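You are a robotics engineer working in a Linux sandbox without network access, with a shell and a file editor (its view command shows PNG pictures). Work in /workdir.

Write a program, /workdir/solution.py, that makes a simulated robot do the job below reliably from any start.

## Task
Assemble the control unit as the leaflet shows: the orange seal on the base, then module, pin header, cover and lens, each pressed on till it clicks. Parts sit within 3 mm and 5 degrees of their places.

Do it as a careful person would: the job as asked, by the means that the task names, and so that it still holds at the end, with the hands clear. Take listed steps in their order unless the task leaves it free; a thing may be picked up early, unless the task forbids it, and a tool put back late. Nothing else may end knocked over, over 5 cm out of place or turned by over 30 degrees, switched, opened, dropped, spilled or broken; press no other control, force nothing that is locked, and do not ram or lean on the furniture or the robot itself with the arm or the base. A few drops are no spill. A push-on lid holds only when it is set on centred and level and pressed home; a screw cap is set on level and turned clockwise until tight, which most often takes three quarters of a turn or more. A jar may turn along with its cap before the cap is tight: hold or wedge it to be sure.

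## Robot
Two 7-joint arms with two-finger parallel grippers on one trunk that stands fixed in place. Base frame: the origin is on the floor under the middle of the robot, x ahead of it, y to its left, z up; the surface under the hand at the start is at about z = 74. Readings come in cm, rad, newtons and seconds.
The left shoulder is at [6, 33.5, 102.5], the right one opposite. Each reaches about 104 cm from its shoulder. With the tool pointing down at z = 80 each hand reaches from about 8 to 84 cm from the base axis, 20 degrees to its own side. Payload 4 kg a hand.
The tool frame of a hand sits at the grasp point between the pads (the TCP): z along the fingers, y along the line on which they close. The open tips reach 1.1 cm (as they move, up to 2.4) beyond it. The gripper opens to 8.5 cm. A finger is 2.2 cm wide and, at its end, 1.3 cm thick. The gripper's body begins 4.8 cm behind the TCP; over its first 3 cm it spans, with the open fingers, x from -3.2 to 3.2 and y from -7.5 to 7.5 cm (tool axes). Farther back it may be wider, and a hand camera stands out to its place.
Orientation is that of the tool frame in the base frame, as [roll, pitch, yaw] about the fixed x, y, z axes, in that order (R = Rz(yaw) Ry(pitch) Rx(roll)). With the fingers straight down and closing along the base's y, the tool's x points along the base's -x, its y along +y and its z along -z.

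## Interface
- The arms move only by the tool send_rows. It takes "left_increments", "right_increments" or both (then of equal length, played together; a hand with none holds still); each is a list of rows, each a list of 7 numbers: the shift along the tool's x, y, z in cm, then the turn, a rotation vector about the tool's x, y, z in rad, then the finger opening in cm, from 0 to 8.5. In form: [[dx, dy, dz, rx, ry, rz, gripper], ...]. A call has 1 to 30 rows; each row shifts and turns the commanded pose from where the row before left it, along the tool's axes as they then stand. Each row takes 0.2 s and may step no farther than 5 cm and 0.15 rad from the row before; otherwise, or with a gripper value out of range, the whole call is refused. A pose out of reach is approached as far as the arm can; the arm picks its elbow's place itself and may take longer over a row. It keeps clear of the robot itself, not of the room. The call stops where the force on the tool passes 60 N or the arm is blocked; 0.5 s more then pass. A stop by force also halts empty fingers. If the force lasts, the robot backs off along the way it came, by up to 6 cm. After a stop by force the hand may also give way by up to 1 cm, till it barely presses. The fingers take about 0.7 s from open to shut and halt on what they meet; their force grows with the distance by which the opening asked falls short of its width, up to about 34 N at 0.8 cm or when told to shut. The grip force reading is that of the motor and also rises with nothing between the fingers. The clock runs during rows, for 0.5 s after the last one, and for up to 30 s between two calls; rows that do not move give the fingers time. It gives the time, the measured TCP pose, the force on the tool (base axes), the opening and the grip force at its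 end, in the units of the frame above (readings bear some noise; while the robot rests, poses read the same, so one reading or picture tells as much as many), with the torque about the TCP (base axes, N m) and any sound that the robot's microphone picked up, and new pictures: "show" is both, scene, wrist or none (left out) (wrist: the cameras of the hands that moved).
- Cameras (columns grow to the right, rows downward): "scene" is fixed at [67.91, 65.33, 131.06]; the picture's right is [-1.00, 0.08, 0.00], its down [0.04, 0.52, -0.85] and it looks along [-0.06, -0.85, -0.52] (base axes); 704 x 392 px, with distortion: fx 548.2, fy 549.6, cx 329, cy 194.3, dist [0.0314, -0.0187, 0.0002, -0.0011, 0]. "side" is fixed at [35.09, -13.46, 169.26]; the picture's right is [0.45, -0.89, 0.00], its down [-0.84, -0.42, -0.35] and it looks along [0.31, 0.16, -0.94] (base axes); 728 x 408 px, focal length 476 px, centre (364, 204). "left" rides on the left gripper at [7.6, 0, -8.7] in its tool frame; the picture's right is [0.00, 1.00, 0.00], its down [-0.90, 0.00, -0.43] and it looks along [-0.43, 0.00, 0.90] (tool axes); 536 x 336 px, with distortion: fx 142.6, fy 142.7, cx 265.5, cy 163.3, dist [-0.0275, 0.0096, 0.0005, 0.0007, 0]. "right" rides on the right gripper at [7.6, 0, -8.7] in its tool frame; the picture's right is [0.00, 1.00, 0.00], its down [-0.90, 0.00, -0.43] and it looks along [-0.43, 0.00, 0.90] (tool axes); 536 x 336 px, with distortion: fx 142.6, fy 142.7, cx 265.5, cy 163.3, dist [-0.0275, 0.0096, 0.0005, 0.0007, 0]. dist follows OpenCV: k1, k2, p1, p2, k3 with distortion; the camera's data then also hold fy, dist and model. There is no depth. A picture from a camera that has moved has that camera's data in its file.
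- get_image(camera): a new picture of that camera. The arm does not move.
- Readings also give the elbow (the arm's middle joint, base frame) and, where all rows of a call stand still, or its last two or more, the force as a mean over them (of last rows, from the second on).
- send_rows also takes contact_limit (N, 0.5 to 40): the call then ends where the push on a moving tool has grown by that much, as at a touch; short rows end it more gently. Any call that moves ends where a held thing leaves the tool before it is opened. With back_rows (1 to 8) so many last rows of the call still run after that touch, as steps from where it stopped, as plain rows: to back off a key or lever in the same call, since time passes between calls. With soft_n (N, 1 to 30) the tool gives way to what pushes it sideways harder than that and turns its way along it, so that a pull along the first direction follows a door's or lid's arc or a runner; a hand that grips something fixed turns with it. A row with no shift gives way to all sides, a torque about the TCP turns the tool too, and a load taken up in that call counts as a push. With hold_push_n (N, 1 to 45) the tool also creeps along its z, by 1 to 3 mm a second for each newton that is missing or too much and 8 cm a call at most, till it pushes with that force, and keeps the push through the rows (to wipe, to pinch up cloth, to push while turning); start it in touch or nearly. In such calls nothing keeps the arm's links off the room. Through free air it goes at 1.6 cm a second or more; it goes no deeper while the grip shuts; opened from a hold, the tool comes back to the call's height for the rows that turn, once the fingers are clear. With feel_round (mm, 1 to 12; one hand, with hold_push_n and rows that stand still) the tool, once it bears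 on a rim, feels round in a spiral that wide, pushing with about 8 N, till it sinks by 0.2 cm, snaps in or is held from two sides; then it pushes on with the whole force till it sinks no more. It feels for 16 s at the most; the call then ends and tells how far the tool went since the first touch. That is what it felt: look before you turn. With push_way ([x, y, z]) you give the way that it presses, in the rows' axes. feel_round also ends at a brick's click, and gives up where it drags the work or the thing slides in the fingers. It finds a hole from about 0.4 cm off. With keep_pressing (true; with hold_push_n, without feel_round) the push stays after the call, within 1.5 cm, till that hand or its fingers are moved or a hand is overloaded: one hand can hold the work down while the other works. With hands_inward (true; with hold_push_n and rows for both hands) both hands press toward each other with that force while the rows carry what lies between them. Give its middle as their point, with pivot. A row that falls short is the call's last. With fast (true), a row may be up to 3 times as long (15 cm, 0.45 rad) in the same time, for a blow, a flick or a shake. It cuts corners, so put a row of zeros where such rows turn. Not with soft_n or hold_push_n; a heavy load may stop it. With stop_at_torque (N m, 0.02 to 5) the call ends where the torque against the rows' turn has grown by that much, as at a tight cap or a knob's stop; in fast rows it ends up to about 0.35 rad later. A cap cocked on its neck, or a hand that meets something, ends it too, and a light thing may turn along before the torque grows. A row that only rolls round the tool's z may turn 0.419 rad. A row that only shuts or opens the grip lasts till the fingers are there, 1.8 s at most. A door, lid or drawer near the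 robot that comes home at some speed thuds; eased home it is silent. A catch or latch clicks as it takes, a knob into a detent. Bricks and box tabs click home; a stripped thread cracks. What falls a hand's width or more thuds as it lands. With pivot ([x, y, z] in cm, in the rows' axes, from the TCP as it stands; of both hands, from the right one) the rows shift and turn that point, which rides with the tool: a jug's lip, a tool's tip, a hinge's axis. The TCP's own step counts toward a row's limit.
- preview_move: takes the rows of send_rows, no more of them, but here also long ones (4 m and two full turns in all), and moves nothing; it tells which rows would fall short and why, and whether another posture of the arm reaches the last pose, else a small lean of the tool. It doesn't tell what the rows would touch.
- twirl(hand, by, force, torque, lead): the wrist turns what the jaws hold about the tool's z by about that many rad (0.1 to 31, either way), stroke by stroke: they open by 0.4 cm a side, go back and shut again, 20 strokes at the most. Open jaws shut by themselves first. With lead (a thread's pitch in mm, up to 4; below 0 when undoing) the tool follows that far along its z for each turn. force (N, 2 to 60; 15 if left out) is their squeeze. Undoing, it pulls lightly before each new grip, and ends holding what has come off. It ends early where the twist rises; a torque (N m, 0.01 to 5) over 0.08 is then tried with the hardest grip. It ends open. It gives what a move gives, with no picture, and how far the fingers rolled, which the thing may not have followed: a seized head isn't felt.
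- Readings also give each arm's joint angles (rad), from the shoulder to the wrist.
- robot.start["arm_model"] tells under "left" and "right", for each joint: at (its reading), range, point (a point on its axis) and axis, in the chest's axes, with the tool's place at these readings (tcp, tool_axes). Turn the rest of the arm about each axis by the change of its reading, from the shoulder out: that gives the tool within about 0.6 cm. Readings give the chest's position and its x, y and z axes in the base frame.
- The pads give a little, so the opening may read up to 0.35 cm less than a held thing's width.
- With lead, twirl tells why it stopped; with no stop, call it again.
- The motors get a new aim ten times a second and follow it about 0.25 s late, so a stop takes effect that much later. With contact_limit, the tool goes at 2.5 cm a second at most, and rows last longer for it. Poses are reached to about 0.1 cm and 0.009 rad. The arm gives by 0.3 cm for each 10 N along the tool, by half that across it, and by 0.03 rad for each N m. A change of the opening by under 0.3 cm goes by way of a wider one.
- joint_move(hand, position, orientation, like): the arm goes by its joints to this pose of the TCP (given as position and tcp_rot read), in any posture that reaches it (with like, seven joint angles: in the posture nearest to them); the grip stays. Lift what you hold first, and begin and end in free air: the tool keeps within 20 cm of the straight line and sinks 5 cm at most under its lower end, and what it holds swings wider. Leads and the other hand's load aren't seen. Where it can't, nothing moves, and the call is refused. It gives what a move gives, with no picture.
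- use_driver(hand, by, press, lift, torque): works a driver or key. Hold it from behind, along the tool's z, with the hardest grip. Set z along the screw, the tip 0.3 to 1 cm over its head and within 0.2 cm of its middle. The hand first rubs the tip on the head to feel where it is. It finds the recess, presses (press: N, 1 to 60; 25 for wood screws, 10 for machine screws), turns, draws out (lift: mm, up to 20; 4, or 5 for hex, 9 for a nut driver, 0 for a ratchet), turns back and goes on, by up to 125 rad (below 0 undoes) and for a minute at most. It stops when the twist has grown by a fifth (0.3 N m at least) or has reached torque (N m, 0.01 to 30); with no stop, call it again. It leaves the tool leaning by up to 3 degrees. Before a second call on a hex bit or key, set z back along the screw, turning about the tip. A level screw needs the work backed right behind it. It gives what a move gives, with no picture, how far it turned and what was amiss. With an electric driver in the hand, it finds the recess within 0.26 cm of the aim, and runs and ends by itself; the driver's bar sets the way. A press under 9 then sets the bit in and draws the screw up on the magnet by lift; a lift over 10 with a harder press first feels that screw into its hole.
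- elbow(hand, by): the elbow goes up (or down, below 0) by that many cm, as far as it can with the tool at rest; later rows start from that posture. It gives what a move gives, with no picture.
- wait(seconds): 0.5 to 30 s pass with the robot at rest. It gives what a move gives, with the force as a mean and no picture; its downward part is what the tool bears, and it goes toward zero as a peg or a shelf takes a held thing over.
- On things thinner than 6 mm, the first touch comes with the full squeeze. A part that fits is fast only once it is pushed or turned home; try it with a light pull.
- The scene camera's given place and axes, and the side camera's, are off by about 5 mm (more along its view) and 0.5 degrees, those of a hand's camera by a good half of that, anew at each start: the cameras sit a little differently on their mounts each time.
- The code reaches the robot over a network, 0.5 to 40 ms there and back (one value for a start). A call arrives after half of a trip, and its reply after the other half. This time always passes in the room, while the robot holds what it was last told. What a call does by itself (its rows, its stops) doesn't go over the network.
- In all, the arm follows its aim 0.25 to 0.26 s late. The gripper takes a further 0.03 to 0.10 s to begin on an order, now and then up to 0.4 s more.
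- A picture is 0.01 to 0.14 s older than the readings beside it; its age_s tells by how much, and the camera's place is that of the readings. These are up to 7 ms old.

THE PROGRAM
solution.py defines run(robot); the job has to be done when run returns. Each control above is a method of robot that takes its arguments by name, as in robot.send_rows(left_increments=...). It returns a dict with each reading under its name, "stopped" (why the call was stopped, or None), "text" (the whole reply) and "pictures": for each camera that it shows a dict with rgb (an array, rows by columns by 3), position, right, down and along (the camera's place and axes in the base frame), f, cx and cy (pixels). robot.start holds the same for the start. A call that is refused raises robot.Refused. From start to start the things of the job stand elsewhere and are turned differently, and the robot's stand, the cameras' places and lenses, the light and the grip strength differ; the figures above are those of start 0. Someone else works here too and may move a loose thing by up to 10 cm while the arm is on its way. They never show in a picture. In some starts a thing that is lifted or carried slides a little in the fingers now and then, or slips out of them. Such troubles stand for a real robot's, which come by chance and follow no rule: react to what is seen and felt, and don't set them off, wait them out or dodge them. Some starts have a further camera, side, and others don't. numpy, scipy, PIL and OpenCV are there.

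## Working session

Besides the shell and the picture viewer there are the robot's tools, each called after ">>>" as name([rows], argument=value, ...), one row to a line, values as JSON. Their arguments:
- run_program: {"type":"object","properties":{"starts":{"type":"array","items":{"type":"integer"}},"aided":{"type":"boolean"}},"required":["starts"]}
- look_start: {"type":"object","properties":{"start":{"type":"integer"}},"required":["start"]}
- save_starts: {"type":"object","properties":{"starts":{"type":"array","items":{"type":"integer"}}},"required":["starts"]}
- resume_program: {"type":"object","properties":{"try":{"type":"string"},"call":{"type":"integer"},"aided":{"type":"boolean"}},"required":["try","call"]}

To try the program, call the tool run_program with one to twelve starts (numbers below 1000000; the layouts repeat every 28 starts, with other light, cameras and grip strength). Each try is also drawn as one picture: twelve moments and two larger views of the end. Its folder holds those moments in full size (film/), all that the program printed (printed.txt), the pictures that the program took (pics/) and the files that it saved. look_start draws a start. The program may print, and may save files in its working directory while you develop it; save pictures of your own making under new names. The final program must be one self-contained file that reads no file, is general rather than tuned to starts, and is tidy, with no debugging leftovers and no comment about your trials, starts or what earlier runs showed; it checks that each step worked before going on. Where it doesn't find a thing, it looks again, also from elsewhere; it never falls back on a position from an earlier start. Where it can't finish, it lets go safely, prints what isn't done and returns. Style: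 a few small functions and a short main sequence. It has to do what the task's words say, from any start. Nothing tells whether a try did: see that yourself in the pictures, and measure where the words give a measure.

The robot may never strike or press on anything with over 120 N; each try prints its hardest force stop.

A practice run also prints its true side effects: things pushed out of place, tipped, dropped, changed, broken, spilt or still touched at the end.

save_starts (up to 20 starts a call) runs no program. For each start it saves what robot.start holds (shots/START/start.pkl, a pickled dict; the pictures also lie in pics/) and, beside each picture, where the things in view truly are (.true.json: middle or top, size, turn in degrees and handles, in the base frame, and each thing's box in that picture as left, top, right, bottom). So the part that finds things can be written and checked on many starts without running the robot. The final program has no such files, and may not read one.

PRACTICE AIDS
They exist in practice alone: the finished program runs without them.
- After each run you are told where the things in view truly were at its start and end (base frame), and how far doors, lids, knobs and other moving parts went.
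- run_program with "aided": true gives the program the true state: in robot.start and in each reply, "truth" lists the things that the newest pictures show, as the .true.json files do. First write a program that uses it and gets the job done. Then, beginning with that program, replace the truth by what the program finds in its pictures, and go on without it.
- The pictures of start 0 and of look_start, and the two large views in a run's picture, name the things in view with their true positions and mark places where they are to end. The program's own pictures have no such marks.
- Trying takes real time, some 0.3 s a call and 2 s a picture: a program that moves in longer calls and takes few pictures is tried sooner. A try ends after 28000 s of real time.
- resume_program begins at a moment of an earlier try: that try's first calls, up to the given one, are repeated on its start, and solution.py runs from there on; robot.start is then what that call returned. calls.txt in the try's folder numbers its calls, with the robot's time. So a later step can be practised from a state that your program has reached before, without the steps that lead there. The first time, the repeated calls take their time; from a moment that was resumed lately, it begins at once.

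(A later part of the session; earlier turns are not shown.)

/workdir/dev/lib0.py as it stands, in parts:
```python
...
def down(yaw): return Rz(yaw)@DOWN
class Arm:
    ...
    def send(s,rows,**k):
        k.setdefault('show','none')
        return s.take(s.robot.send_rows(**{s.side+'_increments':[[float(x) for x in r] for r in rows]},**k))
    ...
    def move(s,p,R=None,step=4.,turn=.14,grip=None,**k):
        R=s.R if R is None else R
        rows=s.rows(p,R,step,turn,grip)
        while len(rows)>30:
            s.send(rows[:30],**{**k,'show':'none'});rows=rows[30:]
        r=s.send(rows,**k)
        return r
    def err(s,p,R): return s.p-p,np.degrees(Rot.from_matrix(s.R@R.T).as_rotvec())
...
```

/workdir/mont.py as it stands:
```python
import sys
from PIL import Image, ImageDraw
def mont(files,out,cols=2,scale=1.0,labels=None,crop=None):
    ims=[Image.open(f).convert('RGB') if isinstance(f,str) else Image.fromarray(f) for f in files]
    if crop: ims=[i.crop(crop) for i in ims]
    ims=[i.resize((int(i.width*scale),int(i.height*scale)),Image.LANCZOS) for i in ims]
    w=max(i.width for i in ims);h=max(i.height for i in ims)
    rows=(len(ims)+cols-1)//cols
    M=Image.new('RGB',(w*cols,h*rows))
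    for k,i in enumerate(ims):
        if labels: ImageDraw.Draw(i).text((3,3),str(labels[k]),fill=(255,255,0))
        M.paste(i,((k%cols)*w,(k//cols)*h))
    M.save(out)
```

View /tmp/a.png

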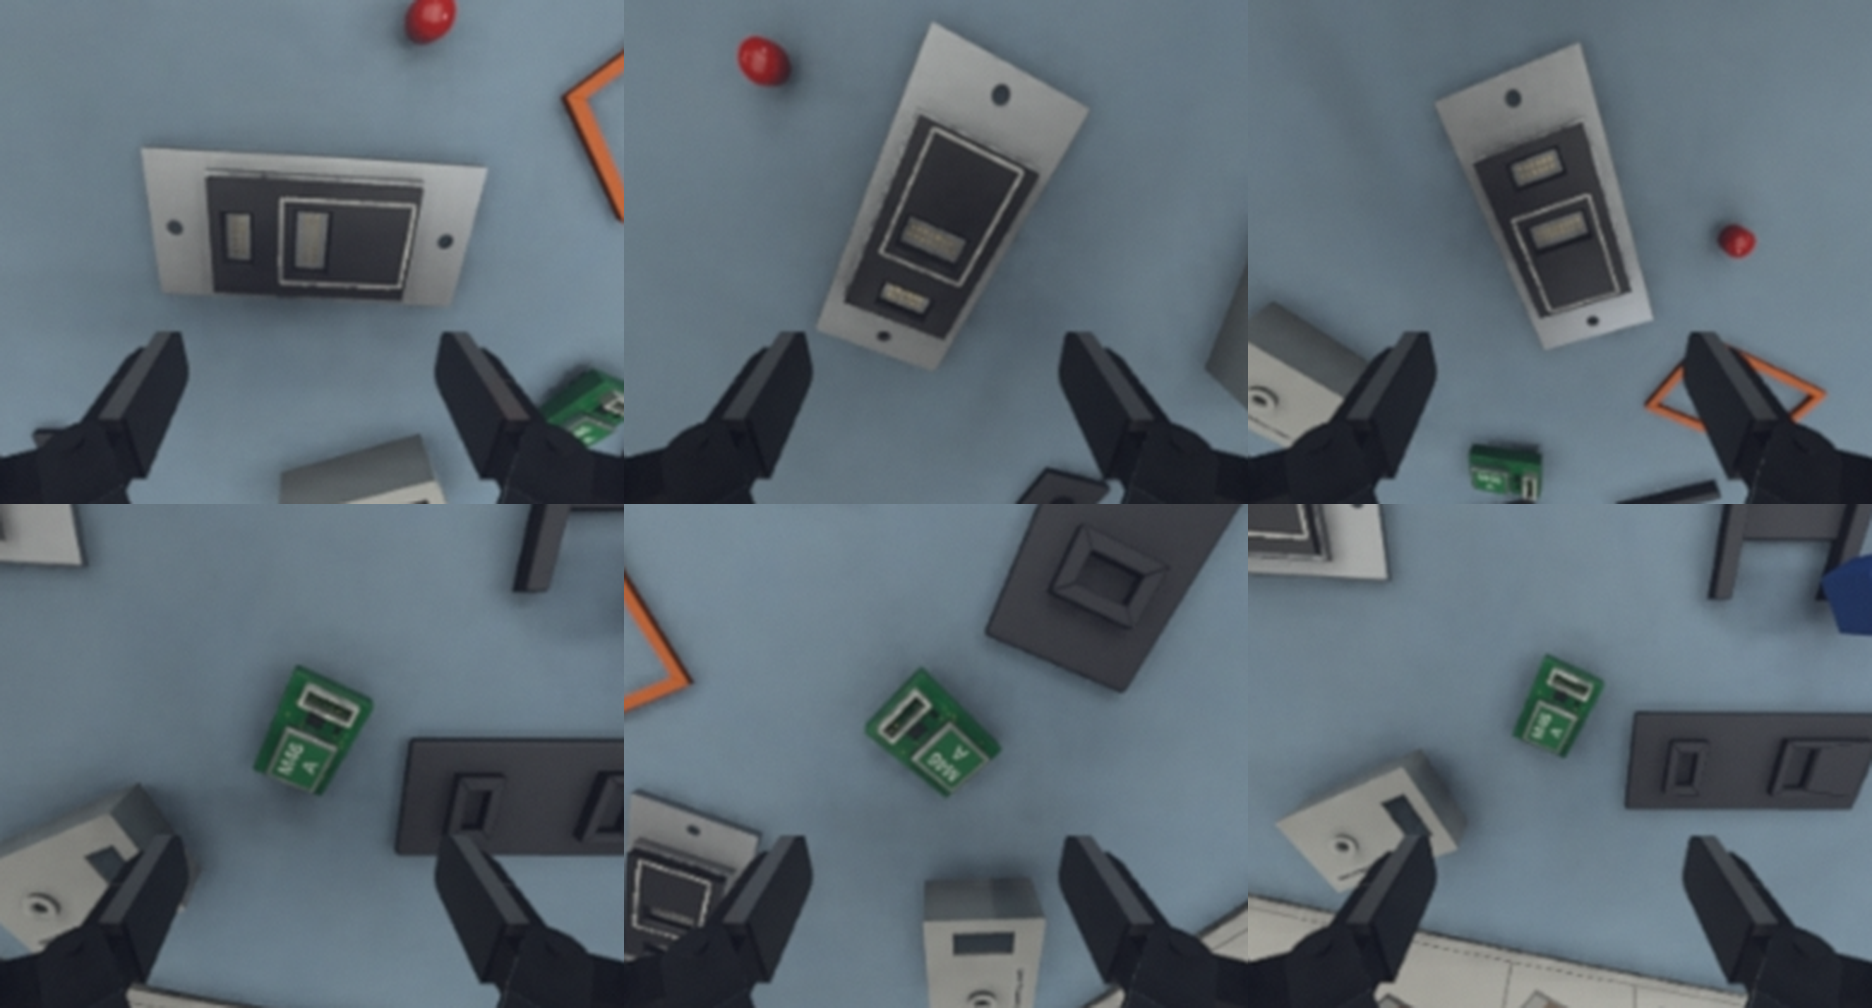

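View /tmp/b.png

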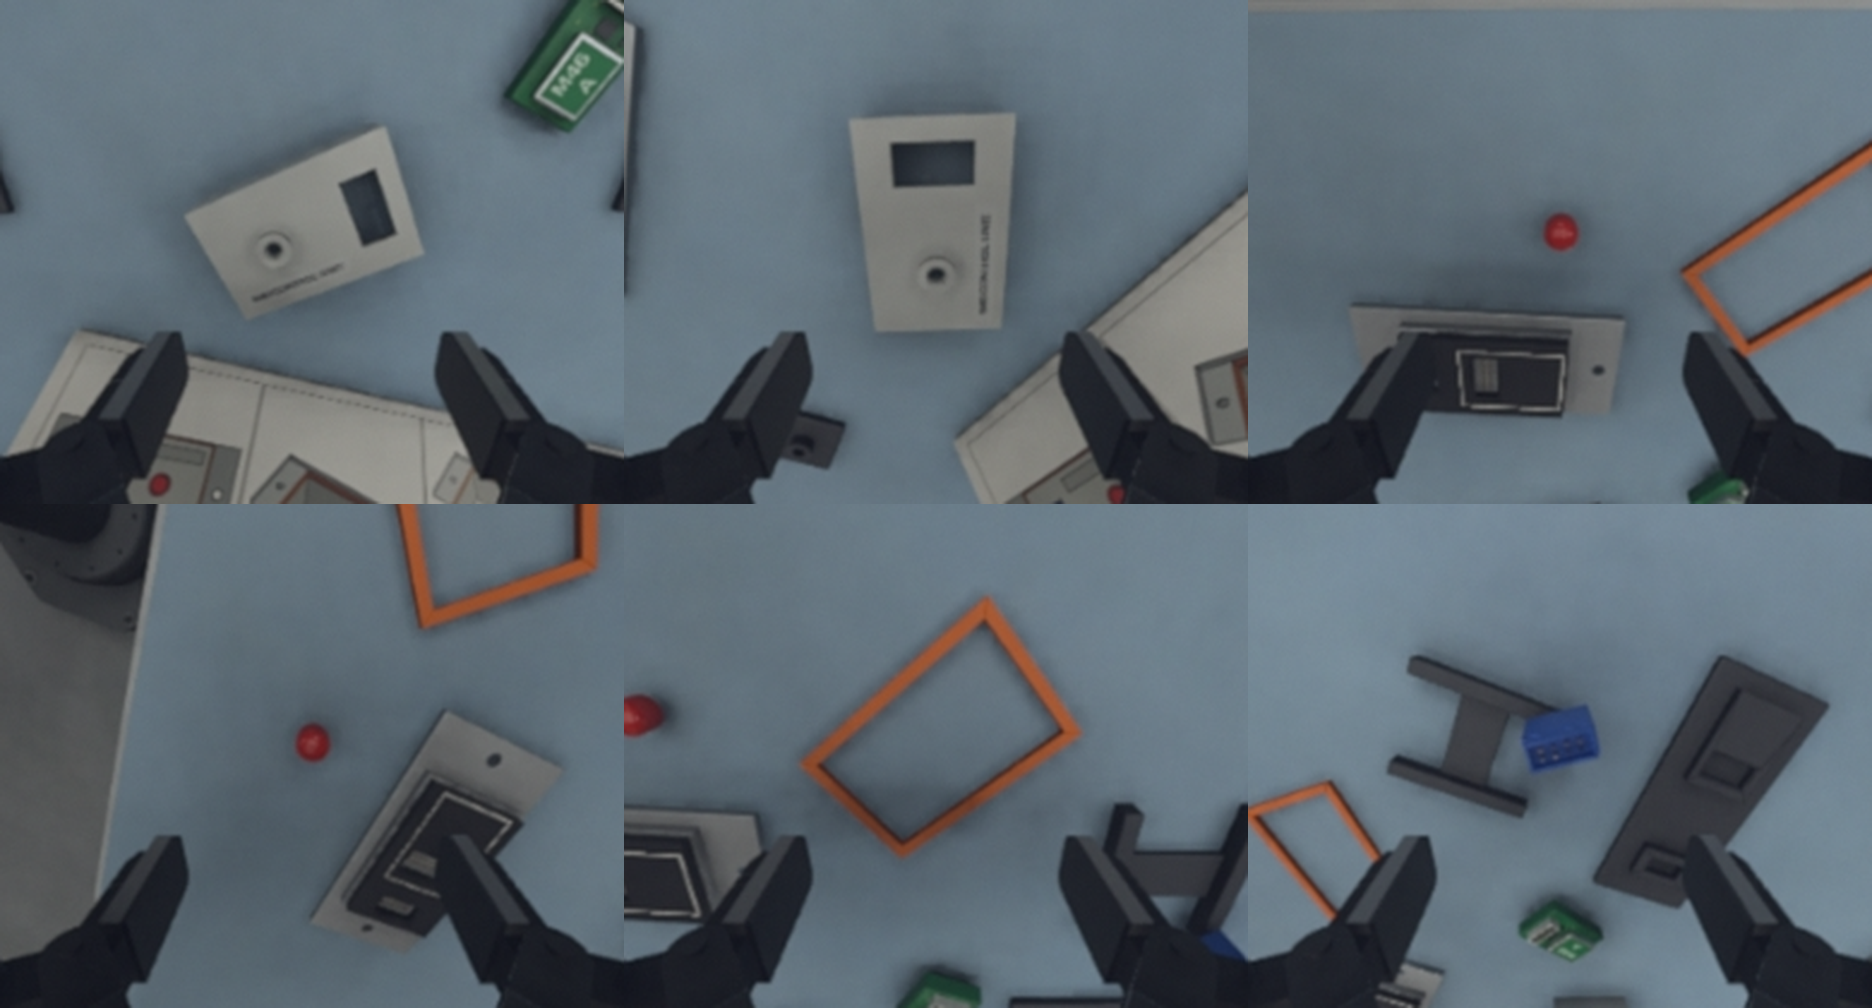

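View /tmp/c.png

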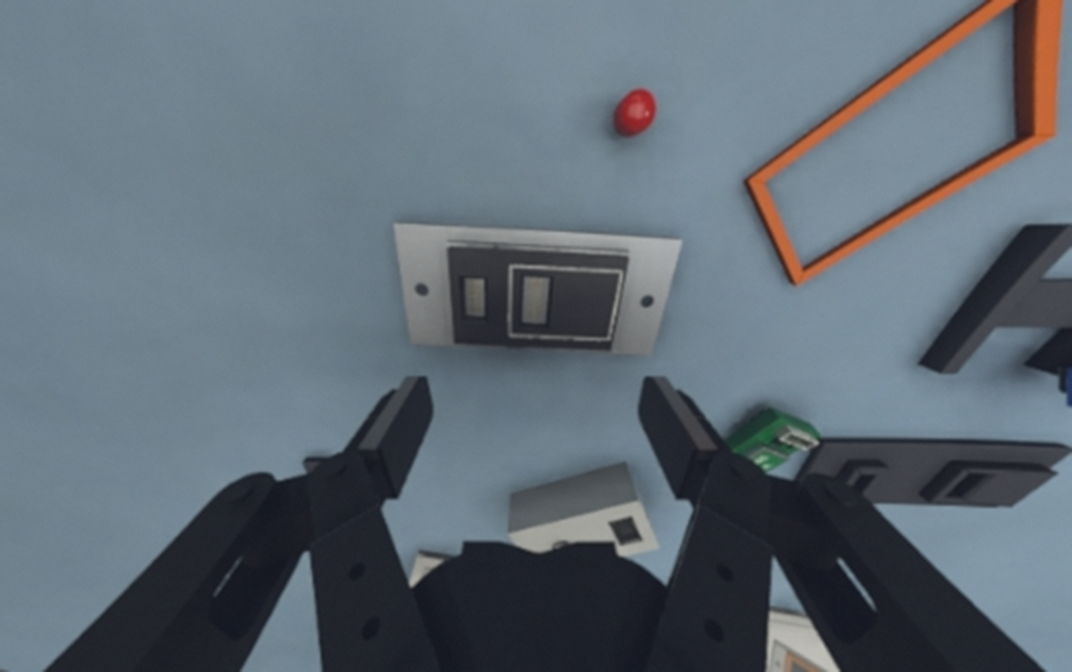

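```bash
cd /workdir && cat > dev/e2.py <<'E'
def run(robot):
    A=Arm(robot,'right')
    R=down(0)
    A.move([50,-30,80],R)
    print(robot.preview_move(right_increments=[[-40,0,0,0,0,0,8.5]]))
    print(robot.preview_move(right_increments=[[0,0,0,0,0,-1,8.5],[0,0,0,0,0,-1,8.5],[0,0,0,0,0,-1,8.5]]))
    print(robot.preview_move(right_increments=[[0,0,0,0,0,1,8.5]]))
    for w in [8.5,7.5,6.5,5.5,4,3,2,1,0]:
        A.move([50,-30,77],R,grip=w)
        A.send([[0,0,0,0,0,0,w]]*4)
        f0=A.f.copy()
        r=A.move([50,-30,74.5],R,step=0.1,contact_limit=4)
        p1=A.p.copy();f1=A.f.copy()
        r2=A.send([[0,0,0,0,0,0,w]]*4)
        print(w,A.opening,r['stopped'],p1,f1-f0,A.p,A.f-f0, r['time_s'])
    print(r)
    # does a call start from the commanded or the measured pose?
    A.move([50,-30,80],R)
    for i in range(10):
        A.send([[0,0,0,0,0,0,0]]*2);print(A.p,A.err(A.p,R)[1],A.f)
    for i in range(10):
        A.send([[0.02,0,0,0,0,0,0]]);print(A.p,A.err(A.p,R)[1],A.f)
    for i in range(6):
        A.move([52,-28,80],R);print(A.err([52,-28,80],R))
E
cat dev/lib0.py dev/e2.py > solution.py
```

```text
(no output)
```

>>> run_program(starts=[0], aided=true)

```text
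start 0: the program ran to its end; ended at 82 s after 67 calls; force stops 0; side effects: none; picture: runs/004_start0/film.png
truly, at the start (base frame, cm): housing base middle [56.0, -11.0, 74.7], turned -93.0 degrees; frame seal middle [50.5, 2.8, 74.2], turned 130.0 degrees; driver module middle [65.2, 2.8, 74.8], turned 156.0 degrees; pin header middle [60.0, 15.6, 76.8], turned 126.0 degrees; housing cover middle [71.9, -7.7, 75.5], turned 113.0 degrees; signal lens middle [49.1, -7.5, 74.8], turned -137.0 degrees; seal rest middle [56.5, 13.0, 74.5], turned -90.0 degrees; header stand middle [68.5, 14.0, 74.6], turned -90.0 degrees; lens stand middle [69.5, -24.0, 74.6], turned -90.0 degrees
truly, at the end (base frame, cm): housing base middle [56.0, -11.0, 74.7], turned -93.0 degrees; frame seal middle [50.5, 2.8, 74.2], turned 130.0 degrees; driver module middle [65.2, 2.8, 74.8], turned 156.0 degrees; pin header middle [60.0, 15.6, 76.8], turned 126.0 degrees; housing cover middle [71.9, -7.7, 75.5], turned 113.0 degrees; signal lens middle [49.1, -7.5, 74.8], turned -137.0 degrees; lens stand middle [69.5, -24.0, 74.6], turned -90.0 degrees; seal rest middle [56.5, 13.0, 74.5], turned -90.0 degrees; header stand middle [68.5, 14.0, 74.6], turned -90.0 degrees
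2, 1.8], 'yaw': 156.0, 'tilt': 8, 'foot_top_z': [73.6, 76.1]}, {'name': 'pin header', 'centre': [60.0, 15.6, 76.8], 'size': [1.4, 2.8, 3.6], 'yaw': 126.0, 'tilt': 0, 'foot_top_z': [75.0, 78.6]}, {'name': 'housing cover', 'centre': [71.9, -7.7, 75.5], 'size': [8.5, 5.5, 3.0], 'yaw': 113.0, 'tilt': 0, 'foot_top_z': [74.0, 77.0]}, {'name': 'signal lens', 'centre': [49.1, -7.5, 74.8], 'size': [1.3, 1.3, 1.7], 'yaw': -137.0, 'tilt': 0, 'foot_top_z': [74.0, 75.7]}, {'name': 'lens stand', 'centre': [69.5, -24.0, 74.6], 'size': [4.4, 4.4, 1.3], 'yaw': -90.0, 'tilt': 0, 'foot_top_z': [74.0, 75.3]}, {'name': 'seal rest', 'centre': [56.5, 13.0, 74.5], 'size': [6.0, 7.2, 1.0], 'yaw': -90.0, 'tilt': 0, 'foot_top_z': [74.0, 75.0]}, {'name': 'header stand', 'centre': [68.5, 14.0, 74.6], 'size': [14.0, 6.0, 1.2], 'yaw': -90.0, 'tilt': 0, 'foot_top_z': [74.0, 75.2]}], 'pictures': {}}
[ 50.04 -30.01  79.99] [ 0.034 -0.    -0.034] [-0.1  0.1 -1.5]
[ 50.04 -30.02  79.99] [ 0.034 -0.    -0.034] [ 0.5 -0.1  0.6]
[ 50.04 -30.02  79.99] [ 0.034 -0.    -0.034] [0.2 0.1 0.6]
[ 50.04 -30.02  79.99] [ 0.034 -0.    -0.034] [0.8 0.1 0.1]
[ 50.04 -30.02  79.99] [ 0.034 -0.    -0.034] [0.9 1.2 0.3]
[ 50.04 -30.02  79.99] [ 0.034 -0.    -0.034] [ 0.1 -0.7 -0.1]
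[ 50.04 -30.02  79.99] [ 0.034 -0.    -0.034] [0.9 0.  0.1]
[ 50.04 -30.02  79.99] [ 0.034 -0.    -0.034] [0.8 0.7 0.7]
[ 50.04 -30.02  79.99] [ 0.034 -0.    -0.034] [ 0.3  0.1 -0.4]
[ 50.04 -30.02  79.99] [ 0.034 -0.    -0.034] [-0.1  0.6 -0.9]
[ 50.04 -30.02  79.99] [ 0.034 -0.    -0.034] [-0.5 -0.7 -0.5]
[ 50.04 -30.02  79.99] [ 0.034 -0.    -0.034] [ 0.8  0.9 -0.5]
[ 49.94 -30.01  80.  ] [ 0.034 -0.    -0.034] [-0.1  0.1  0.5]
[ 49.95 -30.01  80.  ] [ 0.034 -0.    -0.034] [ 0.  -0.9  0.2]
[ 49.95 -30.01  79.99] [ 0.034 -0.    -0.034] [0.8 0.6 0.7]
[ 49.95 -30.01  79.99] [ 0.034 -0.    -0.034] [-0.2  0.1  0. ]
[ 49.95 -30.01  79.99] [ 0.034 -0.    -0.034] [0.5 0.  0. ]
[ 49.83 -30.01  79.99] [ 0.034 -0.    -0.034] [ 0.  -0.4  0.3]
[ 49.84 -30.    79.99] [ 0.034 -0.    -0.034] [ 0.3 -0.3  0.4]
[ 49.84 -30.    79.98] [ 0.034 -0.    -0.034] [-0.6 -0.1  0.6]
(array([-0.08,  0.02,  0.03]), array([-0.023,  0.115,  0.023]))
(array([0.  , 0.05, 0.06]), array([-0.023, -0.   ,  0.023]))
(array([ 0.01,  0.04, -0.05]), array([-0.023, -0.   ,  0.023]))
(array([ 0.11, -0.07, -0.08]), array([-0.023, -0.   ,  0.023]))
(array([-0.08,  0.08,  0.07]), array([-0.023, -0.   ,  0.023]))
(array([ 0.  , -0.05, -0.03]), array([-0.023, -0.   ,  0.023]))
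```

```bash
cd /workdir; cat $(ls -d runs/* | tail -1)/printed.txt | cut -c1-1800
```

```text
{'stopped': None, 'text': 'right hand would fall short: row 1 (row 1: joint 4, 7 at its end (1 is at the shoulder); short by 11.0 cm and 0.0 rad; no clear posture reaches the last pose from here)', 'right hand would fall short': 'row 1 (row 1: joint 4, 7 at its end (1 is at the shoulder); short by 11.0 cm and 0.0 rad; no clear posture reaches the last pose from here)', 'truth': [{'name': 'housing base', 'centre': [56.0, -11.0, 74.7], 'size': [12.4, 5.9, 1.5], 'yaw': -93.0, 'tilt': 0, 'foot_top_z': [74.0, 75.5]}, {'name': 'frame seal', 'centre': [50.5, 2.8, 74.2], 'size': [8.8, 5.8, 0.4], 'yaw': 130.0, 'tilt': 0, 'foot_top_z': [74.0, 74.4]}, {'name': 'driver module', 'centre': [65.2, 2.8, 74.8], 'size': [4.6, 3.2, 1.8], 'yaw': 156.0, 'tilt': 8, 'foot_top_z': [73.6, 76.1]}, {'name': 'pin header', 'centre': [60.0, 15.6, 76.8], 'size': [1.4, 2.8, 3.6], 'yaw': 126.0, 'tilt': 0, 'foot_top_z': [75.0, 78.6]}, {'name': 'housing cover', 'centre': [71.9, -7.7, 75.5], 'size': [8.5, 5.5, 3.0], 'yaw': 113.0, 'tilt': 0, 'foot_top_z': [74.0, 77.0]}, {'name': 'signal lens', 'centre': [49.1, -7.5, 74.8], 'size': [1.3, 1.3, 1.7], 'yaw': -137.0, 'tilt': 0, 'foot_top_z': [74.0, 75.7]}, {'name': 'lens stand', 'centre': [69.5, -24.0, 74.6], 'size': [4.4, 4.4, 1.3], 'yaw': -90.0, 'tilt': 0, 'foot_top_z': [74.0, 75.3]}, {'name': 'seal rest', 'centre': [56.5, 13.0, 74.5], 'size': [6.0, 7.2, 1.0], 'yaw': -90.0, 'tilt': 0, 'foot_top_z': [74.0, 75.0]}, {'name': 'header stand', 'centre': [68.5, 14.0, 74.6], 'size': [14.0, 6.0, 1.2], 'yaw': -90.0, 'tilt': 0, 'foot_top_z': [74.0, 75.2]}], 'pictures': {}}
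{'stopped': None, 'text': 'right hand would fall short: row 2, 3 (row 2: joint 6, 7 at its end (1 is at the shoulder); short by 0.1 cm and 0.855 rad; another posture of the arm reaches the last pose)', 'right hand would fall short': 'row 2, 3 (row 2: joint 6, 7 at its end (1 is at the shoulder); short by 0.1 cm and 0.855 rad; another posture of the arm reaches the last pose)', 'truth': [{'name': 'housing base', 'centre': [56.0, -11.0, 74.7], 'size': [12.4, 5.9, 1.5], 'yaw': -93.0, 'tilt': 0, 'foot_top_z': [74.0, 75.5]}, {'name': 'frame seal', 'centre': [50.5, 2.8, 74.2], 'size': [8.8, 5.8, 0.4], 'yaw': 130.0, 'tilt': 0, 'foot_top_z': [74.0, 74.4]}, {'name': 'driver module', 'centre': [65.2, 2.8, 74.8], 'size': [4.6, 3.2, 1.8], 'yaw': 156.0, 'tilt': 8, 'foot_top_z': [73.6, 76.1]}, {'name': 'pin header', 'centre': [60.0, 15.6, 76.8], 'size': [1.4, 2.8, 3.6], 'yaw': 126.0, 'tilt': 0, 'foot_top_z': [75.0, 78.6]}, {'name': 'housing cover', 'centre': [71.9, -7.7, 75.5], 'size': [8.5, 5.5, 3.0], 'yaw': 113.0, 'tilt': 0, 'foot_top_z': [74.0, 77.0]}, {'name': 'signal lens', 'centre': [49.1, -7.5, 74.8], 'size': [1.3, 1.3, 1.7], 'yaw': -137.0, 'tilt': 0, 'foot_top_z': [74.0, 75.7]}, {'name': 'lens stand', 'centre': [69.5, -24.0, 74.6], 'size': [4.4, 4.4, 1.3], 'yaw': -90.0, 'tilt': 0, 'foot_top_z': [74.0, 75.3]}, {'name': 'seal rest', 'centre': [56.5, 13.0, 74.5], 'size': [6.0, 7.2, 1.0], 'yaw': -90.0, 'tilt': 0, 'foot_top_z': [74.0, 75.0]}, {'name': 'header stand', 'centre': [68.5, 14.0, 74.6], 'size': [14.0, 6.0, 1.2], 'yaw': -90.0, 'tilt': 0, 'foot_top_z': [74.0, 75.2]}], 'pictures': {}}
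{'stopped': None, 'text': 'every row is in reach', 'every row is in reach': '', 'truth': [{'name': 'housing base', 'centre': [56.0, -11.0, 74.7], 'size': [12.4, 5.9, 1.5], 'yaw': -93.0, 'tilt': 0, 'foot_top_z': [74.0, 75.5]}, {'name': 'frame seal', 'centre': [50.5, 2.8, 74.2], 'size': [8.8, 5.8, 0.4], 'yaw': 130.0, 'tilt': 0, 'foot_top_z': [74.0, 74.4]}, {'name': 'driver module', 'centre': [65.2, 2.8, 74.8], 'size': [4.6, 3.2, 1.8], 'yaw': 156.0, 'tilt': 8, 'foot_top_z': [73.6, 76.1]}, {'name': 'pin header', 'centre': [60.0, 15.6, 76.8], 'size': [1.4, 2.8, 3.6], 'yaw': 126.0, 'tilt': 0, 'foot_top_z': [75.0, 78.6]}, {'name': 'housing cover', 'centre': [71.9, -7.7, 75.5], 'size': [8.5, 5.5, 3.0], 'yaw': 113.0, 'tilt': 0, 'foot_top_z': [74.0, 77.0]}, {'name': 'signal lens', 'centre': [49.1, -7.5, 74.8], 'size': [1.3, 1.3, 1.7], 'yaw': -137.0, 'tilt': 0, 'foot_top_z': [74.0, 75.7]}, {'name': 'lens stand', 'centre': [69.5, -24.0, 74.6], 'size': [4.4, 4.4, 1.3], 'yaw': -90.0, 'tilt': 0, 'foot_top_z': [74.0, 75.3]}, {'name': 'seal rest', 'centre': [56.5, 13.0, 74.5], 'size': [6.0, 7.2, 1.0], 'yaw': -90.0, 'tilt': 0, 'foot_top_z': [74.0, 75.0]}, {'name': 'header stand', 'centre': [68.5, 14.0, 74.6], 'size': [14.0, 6.0, 1.2], 'yaw': -90.0, 'tilt': 0, 'foot_top_z': [74.0, 75.2]}], 'pictures': {}}
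8.5 8.52 stopped in row 22 (right hand): the force on the tool changed by as much as was asked; the commanded pose now lies on the row's line, as far along as the tool got [ 50.13 -30.09  75.09] [-0.4 -1.5  2.3] [ 50.14 -30.09  75.09] [-0.1 -0.8  1.3] 8.9
7.5 7.52 stopped in row 19 (right hand): the force on the tool changed by as much as was asked; the commanded pose now lies on the row's line, as far along as the tool got [ 49.98 -29.99  75.46] [ 0.9 -0.2  0.4] [ 49.98 -29.99  75.46] [-0.1 -0.1  0.6] 16.4
6.5 6.51 stopped in row 14 (right hand): the force on the tool changed by as much as was asked; the commanded pose now lies on the row's line, as far along as the tool got [ 50.01 -30.03  75.77] [0.5 0.2 0.9] [ 50.01 -30.03  75.78] [-0.3 -0.6  0.8] 23.6
5.5 5.5 stopped in row 13 (right hand): the force on the tool changed by as much as was asked; the commanded pose now lies on the row's line, as far along as the tool got [ 49.96 -29.91  76.  ] [ 1.1 -0.4 -0.4] [ 49.98 -29.9   76.  ] [ 0.5  0.6 -0.3] 30.1
4 4.01 stopped in row 11 (right hand): the force on the tool changed by as much as was asked; the commanded pose now lies on the row's line, as far along as the tool got [ 49.98 -30.09  76.25] [ 0.5 -0.4  0.4] [ 50.   -30.08  76.25] [ 0.2 -0.7  0.7] 36.1
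3 3.0 stopped in row 10 (right hand): the force on the tool changed by as much as was asked; the commanded pose now lies on the row's line, as far along as the tool got [ 50.   -29.98  76.36] [ 0. -1. -1.] [ 50.01 -29.98  76.36] [ 0.  -0.8 -1. ] 41.9
2 2.01 stopped in row 9 (right hand): the force on the tool changed by as much as was asked; the commanded pose now lies on the row's line, as far along as the tool got [ 50.02 -30.03  76.41] [ 0.9 -0.3 -0.1] [ 50.02 -30.03  76.41] [ 0.6 -0.7 -1.2] 47.5
1 1.01 stopped in row 9 (right hand): the force on the tool changed by as much as was asked; the commanded pose now lies on the row's line, as far along as the tool got [ 49.94 -29.96  76.45] [ 0.5 -0.1  0. ] [ 49.94 -29.96  76.45] [-0.1  0.  -0.9] 53.6
0 0.0 stopped in row 8 (right hand): the force on the tool changed by as much as was asked; the commanded pose now lies on the row's line, as far along as the tool got [ 49.99 -30.07  76.38] [0.5 0.9 2. ] [ 50.01 -30.05  76.38] [ 0.5  0.8 -0.2] 59.5
{'stopped': "stopped in row 8 (right hand): the force on the tool changed by as much as was asked; the commanded pose now lies on the row's line, as far along as the tool got", 'text': "time_s: 59.5\nleft_position: [51.61, 17.08, 101.66]\nleft_tcp_rot: [3.141, 0.0, 3.141]\nleft_ft_force: [0.2, 0.6, -0.3]\nleft_torque: [0.01, -0.03, -0.03]\nleft_opening: 8.52\nleft_gripper_force: 0.1\nleft_joint angles: [-0.031, 0.51, -0.604, 1.372, 0.288, 1.347, 2.567]\nleft_elbow: [26.07, 34.18, 139.49]\nright_position: [49.99, -30.07, 76.38]\nright_tcp_rot: [3.141, 0.0, 3.141]\nright_ft_force: [-0.2, 0.5, 1.7]\nright_torque: [-0.03, 0.0, -0.01]\nright_opening: 0.0\nright_gripper_force: 25.3\nright_joint angles: [-0.539, 1.018, -1.014, 1.85, 1.086, 0.955, 2.15]\nright_elbow: [36.03, -52.09, 124.65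]\nright joints allow a turn about the tool's z of: [6.283, -1.047]\nchest position: [0.02, -0.01, 102.48]\nchest axes: [[1.0, 0.0, 0.0], [0.0, 1.0, 0.0], [0.0, 0.0, 1.0]]\nstopped in row 8 (right hand): the force on the tool changed by as much as was asked; the commanded pose now lies on the row's line, as far along as the tool got", 'time_s': 59.5, 'left_position': [51.61, 17.08, 101.66], 'left_tcp_rot': [3.141, 0.0, 3.141], 'left_ft_force': [0.2, 0.6, -0.3], 'left_torque': [0.01, -0.03, -0.03], 'left_opening': 8.52, 'left_gripper_force': 0.1, 'left_joint angles': [-0.031, 0.51, -0.604, 1.372, 0.288, 1.347, 2.567], 'left_elbow': [26.07, 34.18, 139.49], 'right_position': [49.99, -30.07, 76.38], 'right_tcp_rot': [3.141, 0.0, 3.141], 'right_ft_force': [-0.2, 0.5, 1.7], 'right_torque': [-0.03, 0.0, -0.01], 'right_opening': 0.0, 'right_gripper_force': 25.3, 'right_joint angles': [-0.539, 1.018, -1.014, 1.85, 1.086, 0.955, 2.15], 'right_elbow': [36.03, -52.09, 124.65], "right joints allow a turn a
[ 50.04 -30.01  79.99] [ 0.034 -0.    -0.034] [-0.1  0.1 -1.5]
[ 50.04 -30.02  79.99] [ 0.034 -0.    -0.034] [ 0.5 -0.1  0.6]
[ 50.04 -30.02  79.99] [ 0.034 -0.    -0.034] [0.2 0.1 0.6]
[ 50.04 -30.02  79.99] [ 0.034 -0.    -0.034] [0.8 0.1 0.1]
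[ 50.04 -30.02  79.99] [ 0.034 -0.    -0.034] [0.9 1.2 0.3]
[ 50.04 -30.02  79.99] [ 0.034 -0.    -0.034] [ 0.1 -0.7 -0.1]
[ 50.04 -30.02  79.99] [ 0.034 -0.    -0.034] [0.9 0.  0.1]
[ 50.04 -30.02  79.99] [ 0.034 -0.    -0.034] [0.8 0.7 0.7]
[ 50.04 -30.02  79.99] [ 0.034 -0.    -0.034] [ 0.3  0.1 -0.4]
[ 50.04 -30.02  79.99] [ 0.034 -0.    -0.034] [-0.1  0.6 -0.9]
[ 50.04 -30.02  79.99] [ 0.034 -0.    -0.034] [-0.5 -0.7 -0.5]
[ 50.04 -30.02  79.99] [ 0.034 -0.    -0.034] [ 0.8  0.9 -0.5]
[ 49.94 -30.01  80.  ] [ 0.034 -0.    -0.034] [-0.1  0.1  0.5]
[ 49.95 -30.01  80.  ] [ 0.034 -0.    -0.034] [ 0.  -0.9  0.2]
[ 49.95 -30.01  79.99] [ 0.034 -0.    -0.034] [0.8 0.6 0.7]
[ 49.95 -30.01  79.99] [ 0.034 -0.    -0.034] [-0.2  0.1  0. ]
[ 49.95 -30.01  79.99] [ 0.034 -0.    -0.034] [0.5 0.  0. ]
[ 49.83 -30.01  79.99] [ 0.034 -0.    -0.034] [ 0.  -0.4  0.3]
[ 49.84 -30.    79.99] [ 0.034 -0.    -0.034] [ 0.3 -0.3  0.4]
[ 49.84 -30.    79.98] [ 0.034 -0.    -0.034] [-0.6 -0.1  0.6]
(array([-0.08,  0.02,  0.03]), array([-0.023,  0.115,  0.023]))
(array([0.  , 0.05, 0.06]), array([-0.023, -0.   ,  0.023]))
(array([ 0.01,  0.04, -0.05]), array([-0.023, -0.   ,  0.023]))
(array([ 0.11, -0.07, -0.08]), array([-0.023, -0.   ,  0.023]))
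(array([-0.08,  0.08,  0.07]), array([-0.023, -0.   ,  0.023]))
(array([ 0.  , -0.05, -0.03]), array([-0.023, -0.   ,  0.023]))
```

```bash
cd /workdir && cat > dev/lib0.py <<'E'
import numpy as np, pickle, cv2, time, os
from scipy.spatial.transform import Rotation as Rot
np.set_printoptions(precision=3, suppress=True, linewidth=160)
LOG=open('log.txt','w')
def log(*a): print(*a,file=LOG,flush=True)
def Rz(a): return Rot.from_euler('z',a).as_matrix()
def Ry(a): return Rot.from_euler('y',a).as_matrix()
def Rx(a): return Rot.from_euler('x',a).as_matrix()
DOWN=np.diag([-1.,1.,-1.])
def down(yaw): return Rz(yaw)@DOWN
def tip(w): return np.interp(w,[0,1,2,3,4,5.5,6.5,7.5,8.5],[2.39,2.44,2.41,2.36,2.25,2.0,1.77,1.46,1.1])
class Arm:
    def __init__(s,robot,side):
        s.robot=robot;s.side=side;s.take(robot.start);s.grip=8.5 if s.opening>8.3 else s.opening
        s.cp,s.cR=s.p.copy(),s.R.copy()
    def take(s,r):
        s.r=r
        s.p=np.array(r[s.side+'_position'],float);s.R=Rot.from_euler('xyz',r[s.side+'_tcp_rot']).as_matrix()
        s.f=np.array(r[s.side+'_ft_force']);s.opening=r[s.side+'_opening'];s.q=np.array(r[s.side+'_joint angles'])
        s.extra=[l for l in r['text'].split('\n') if not l.startswith(('left_','right_','chest','time_s')) and 'joints allow' not in l]
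        return r
    def send(s,rows,**k):
        k.setdefault('show','none')
        r=s.take(s.robot.send_rows(**{s.side+'_increments':[[float(x) for x in r] for r in rows]},**k))
        for row in rows:
            s.cp=s.cp+s.cR@np.array(row[:3]);s.cR=s.cR@Rot.from_rotvec(row[3:6]).as_matrix()
        if r['stopped'] or 'out of reach' in r['text'] or 'hold_push_n' in k or 'soft_n' in k: s.cp,s.cR=s.p.copy(),s.R.copy()
        if s.extra: log('   >',s.extra)
        return r
    def rows(s,p,R,step=4.,turn=.14,grip=None):
        if grip is not None: s.grip=grip
        rv=Rot.from_matrix(s.cR.T@R).as_rotvec();d=np.array(p)-s.cp
        n=int(max(1,np.ceil(np.linalg.norm(d)/step),np.ceil(np.linalg.norm(rv)/turn)))
        out=[];Rc=s.cR
        for i in range(n):
            out.append([*(Rc.T@d/n),*(rv/n),s.grip]);Rc=Rc@Rot.from_rotvec(rv/n).as_matrix()
        return out
    def move(s,p,R=None,step=4.,turn=.14,grip=None,**k):
        R=s.cR if R is None else R
        rows=s.rows(p,R,step,turn,grip)
        while len(rows)>30:
            r=s.send(rows[:30],**{**k,'show':'none'});rows=rows[30:]
            if r['stopped']: return r
        r=s.send(rows,**k)
        return r
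    def jmove(s,p,R,**k):
        r=s.take(s.robot.joint_move(hand=s.side,position=[float(x) for x in p],orientation=[float(x) for x in Rot.from_matrix(R).as_euler('xyz')],**k))
        s.cp,s.cR=np.array(p,float),R.copy()
        if s.extra: log('   >',s.extra)
        return r
    def setgrip(s,w,n=2):
        s.grip=w;return s.send([[0,0,0,0,0,0,w]]*n)
    def err(s,p,R): return s.p-p,np.degrees(Rot.from_matrix(s.R@R.T).as_rotvec())
def things(r):
    t=r.get('truth')
    if isinstance(t,dict): t=t.get('things',t)
    return {x['name']:x for x in t} if t else {}
def wrap(a,c=0): return (a-c+np.pi)%(2*np.pi)-np.pi+c
E
cat > dev/e3.py <<'E'
def run(robot):
    T=things(robot.start)
    A=Arm(robot,'right');L=Arm(robot,'left')
    L.move([40,45,100],down(-0.5))
    cam=robot.start['pictures']['side']
    C=np.array(cam['position']);al=np.array(cam['along'])
    shots=[]
    # name, width, tip z, pre-open, distance
    for name,w,tz,pre,dist,H in [('driver module',3.2,74.6,5.5,11,A),('signal lens',1.3,74.7,3.5,7,A),('housing cover',5.5,75.6,7.5,15,A),('frame seal',5.8,74.1,7.5,15,A),('housing base',5.9,74.1,7.5,17,A),('pin header',1.4,77.2,4,9,L)]:
        c=np.array(T[name]['centre']);yaw=np.radians(T[name]['yaw'])
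        if name=='pin header': yaw+=np.pi/2; A.move([40,-45,100],down(-0.5))
        yaw=wrap(2*yaw,-2.2)/2
        R=down(yaw)
        p=np.array([c[0],c[1],tz+tip(w)])
        H.move([*p[:2],86],R,grip=pre);H.move(p,R,step=2);q=H.q.copy()
        H.setgrip(0,5);log(name,H.opening,H.err(p,R))
        H.move([*p[:2],95],R)
        r=robot.get_image(camera=H.side);shots.append((name,'hand',H.r,r))
        sg=1 if H is A else -1
        side=np.cross(al,[1,0,0]);side/=np.linalg.norm(side)
        if side[1]*sg<0: side=-side
        for k,(tilt,roll) in enumerate([(0,0),(50,0),(90,0),(90,90),(125,90)]):
            z=-al*np.cos(np.radians(tilt))+side*np.sin(np.radians(tilt))
            y=np.cross(al,side);x=np.cross(y,z)
            Rs=np.stack([x,y,z],1)@Rz(np.radians(roll))
            Rs=Rs@Rz(np.pi)
            ps=C+al*dist-z*(tip(w)+0.5)
            try:
                if k==0: H.jmove(ps,Rs)
                else:
                    H.move(ps,Rs)
                    if np.linalg.norm(H.p-ps)>0.5 or np.linalg.norm(H.err(ps,Rs)[1])>3: H.jmove(ps,Rs)
            except robot.Refused as e: log('refused',e);continue
            r=robot.get_image(camera='side');shots.append((name,k,H.r,r))
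        H.jmove([*p[:2],95],R,like=[float(x) for x in q])
        H.move(p+[0,0,0.1],R,step=2);H.setgrip(pre,4);H.move([*p[:2],90],R)
    pickle.dump(shots,open('shots.pkl','wb'))
E
cat dev/lib0.py dev/e3.py > solution.py
```

```text
(no output)
```

>>> run_program(starts=[0], aided=true)

```text
start 0: the program crashed; ended at 23 s after 16 calls; force stops 0; side effects: cu module is still touched; picture: runs/005_start0/film.png
truly, at the start (base frame, cm): housing base middle [56.0, -11.0, 74.7], turned -93.0 degrees; frame seal middle [50.5, 2.8, 74.2], turned 130.0 degrees; driver module middle [65.2, 2.8, 74.8], turned 156.0 degrees; pin header middle [60.0, 15.6, 76.8], turned 126.0 degrees; housing cover middle [71.9, -7.7, 75.5], turned 113.0 degrees; signal lens middle [49.1, -7.5, 74.8], turned -137.0 degrees; seal rest middle [56.5, 13.0, 74.5], turned -90.0 degrees; header stand middle [68.5, 14.0, 74.6], turned -90.0 degrees; lens stand middle [69.5, -24.0, 74.6], turned -90.0 degrees
truly, at the end (base frame, cm): housing base middle [56.0, -11.0, 74.7], turned -93.0 degrees; frame seal middle [50.5, 2.8, 74.2], turned 130.0 degrees; driver module middle [38.3, -12.3, 159.0], turned -175.0 degrees; pin header middle [60.0, 15.6, 76.8], turned 126.0 degrees; housing cover middle [71.9, -7.7, 75.5], turned 113.0 degrees; signal lens middle [49.1, -7.5, 74.8], turned -137.0 degrees; seal rest middle [56.5, 13.0, 74.5], turned -90.0 degrees
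Traceback (most recent call last):
  File "solution.py", line 93, in run
    H.jmove([*p[:2],95],R,like=[float(x) for x in q])
    ~~~~~~~^^^^^^^^^^^^^^^^^^^^^^^^^^^^^^^^^^^^^^^^^^
  File "solution.py", line 47, in jmove
    r=s.take(s.robot.joint_move(hand=s.side,position=[float(x) for x in p],orientation=[float(x) for x in Rot.from_matrix(R).as_euler('xyz')],**k))
             ~~~~~~~~~~~~~~~~~~^^^^^^^^^^^^^^^^^^^^^^^^^^^^^^^^^^^^^^^^^^^^^^^^^^^^^^^^^^^^^^^^^^^^^^^^^^^^^^^^^^^^^^^^^^^^^^^^^^^^^^^^^^^^^^^^^^^
Refused: it found no way there; nothing moved
```

```bash
cd /workdir; D=$(ls -d runs/* | tail -1); cat $D/log.txt | cut -c1-250; python3 -c "
from mont import *
import pickle
S=pickle.load(open('$D/shots.pkl','rb'))
for n,ns in (('a',('driver module','signal lens','pin header')),('b',('housing cover','frame seal','housing base'))):
    s=[x for x in S if x[0] in ns and x[1]!='hand']
    mont([x[3]['pictures']['side']['rgb'] for x in s],f'/tmp/{n}.png',5,0.9,[x[:2] for x in s],crop=(150,0,578,408))
"
```

```text
driver module 3.19 (array([ 0.06 ,  0.12 , -0.008]), array([-0.083,  0.037, -0.098]))
refused it found no way there; nothing moved
   > ['right hand out of reach, approached as far as the arm can: row 5 (row 5: joint 4 at its end (1 is at the shoulder); short by 0.3 cm and 0.087 rad)']
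refused it found no way there; nothing movedTraceback (most recent call last):
  File "<string>", line 4, in <module>
    S=pickle.load(open('runs/005_start0/shots.pkl','rb'))
                  ~~~~^^^^^^^^^^^^^^^^^^^^^^^^^^^^^^^^^^
FileNotFoundError: [Errno 2] No such file or directory: 'runs/005_start0/shots.pkl'
```

```bash
cd /workdir; D=$(ls -d runs/* | tail -1); ls $D/pics | grep png;  python3 -c "
from mont import *
import glob
f=sorted(glob.glob('$D/pics/0[0-9]*png'))[4:]
mont(f,'/tmp/a.png',2,1.0,f)
"
```

```text
000_left.png
000_right.png
000_scene.png
000_side.png
008_right.png
012_side.png
014_side.png
016_side.png
```

View /tmp/a.png

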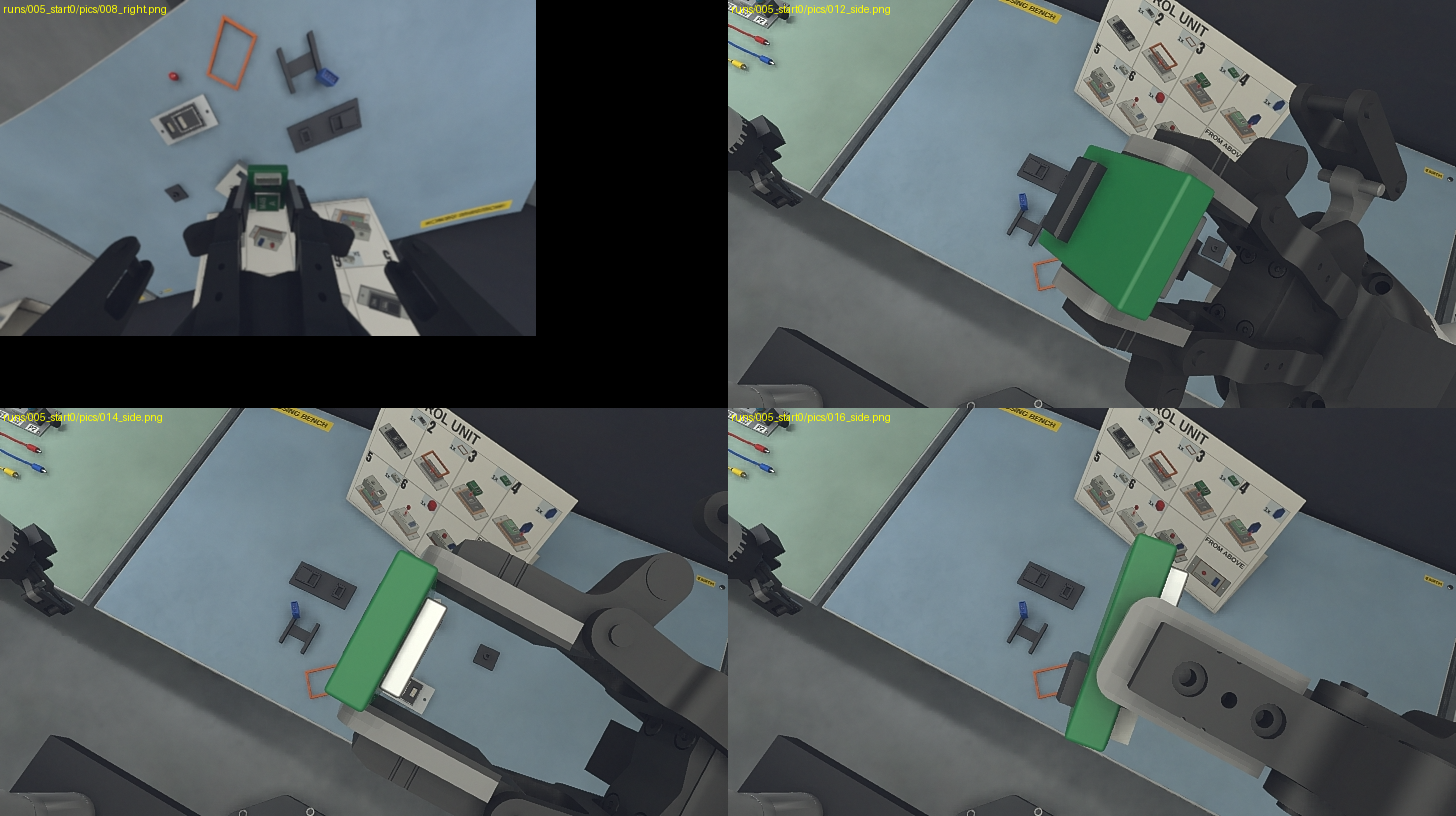

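```bash
cd /workdir && cat > dev/e3.py <<'E'
def run(robot):
    T=things(robot.start)
    A=Arm(robot,'right');L=Arm(robot,'left')
    L.move([40,45,100],down(-0.5))
    cam=robot.start['pictures']['side']
    C=np.array(cam['position']);al=np.array(cam['along'])
    shots=[]
    # name, width, tip z, pre-open, distance
    for name,w,tz,pre,dist,H in [('signal lens',1.3,74.9,3.5,7,A),('housing cover',5.5,75.8,7.5,15,A),('frame seal',5.8,74.1,7.5,15,A),('housing base',5.9,74.1,7.5,17,A),('driver module',3.2,74.9,5.5,11,A),('pin header',1.4,77.6,4,9,L)]:
        c=np.array(T[name]['centre']);yaw=np.radians(T[name]['yaw'])
        if name=='pin header': yaw+=np.pi/2; A.move([40,-45,100],down(-0.5))
        yaw=wrap(2*yaw,-2.2)/2
        R=down(yaw)
        p=np.array([c[0],c[1],tz+tip(w)])
        H.move([*p[:2],86],R,grip=pre);H.move(p,R,step=2);q=H.q.copy()
        H.setgrip(0,5);log(name,H.opening,H.err(p,R))
        H.move([*p[:2],95],R)
        r=robot.get_image(camera=H.side);shots.append((name,'hand',H.r,r))
        sg=1 if H is A else -1
        side=np.cross(al,[1,0,0]);side/=np.linalg.norm(side)
        if side[1]*sg<0: side=-side
        way=[(H.cp,H.cR),(np.array([50,-10*sg,105]),down(-np.pi/2))]
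        H.move(*way[-1])
        for k,(tilt,roll) in enumerate([(125,0),(90,0),(90,90),(50,90),(40,0)]):
            z=-al*np.cos(np.radians(tilt))+side*np.sin(np.radians(tilt))
            y=np.cross(al,side);x=np.cross(y,z)
            Rs=np.stack([x,y,z],1)@Rz(np.radians(roll))
            if (H is A): Rs=Rs@Rz(np.pi)
            ps=C+al*dist-z*(tip(w)+0.3)
            H.move(ps,Rs);way.append((ps,Rs));log(k,H.err(ps,Rs),H.q)
            r=robot.get_image(camera='side');shots.append((name,k,H.r,r))
        for wp in way[-2::-1]: H.move(*wp)
        H.move(p+[0,0,0.1],R,step=2);H.setgrip(pre,4);H.move([*p[:2],90],R)
        pickle.dump(shots,open('shots.pkl','wb'))
E
cat dev/lib0.py dev/e3.py > solution.py
```

```text
(no output)
```

>>> run_program(starts=[0], aided=true)

```text
start 0: the program ran to its end; ended at 255 s after 153 calls; force stops 0; side effects: cu base on the floor; picture: runs/006_start0/film.png
truly, at the start (base frame, cm): housing base middle [56.0, -11.0, 74.7], turned -93.0 degrees; frame seal middle [50.5, 2.8, 74.2], turned 130.0 degrees; driver module middle [65.2, 2.8, 74.8], turned 156.0 degrees; pin header middle [60.0, 15.6, 76.8], turned 126.0 degrees; housing cover middle [71.9, -7.7, 75.5], turned 113.0 degrees; signal lens middle [49.1, -7.5, 74.8], turned -137.0 degrees; seal rest middle [56.5, 13.0, 74.5], turned -90.0 degrees; header stand middle [68.5, 14.0, 74.6], turned -90.0 degrees; lens stand middle [69.5, -24.0, 74.6], turned -90.0 degrees
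truly, at the end (base frame, cm): housing base middle [8.9, -72.1, 0.7], turned -170.0 degrees; frame seal middle [46.6, -9.5, 74.2], turned 96.0 degrees; driver module middle [65.3, 2.9, 74.8], turned 156.0 degrees; pin header middle [60.0, 15.6, 76.8], turned 126.0 degrees; housing cover middle [71.8, -7.1, 75.5], turned 113.0 degrees; signal lens middle [50.4, -7.7, 74.7], turned -87.0 degrees; lens stand middle [69.5, -24.0, 74.6], turned -90.0 degrees
```

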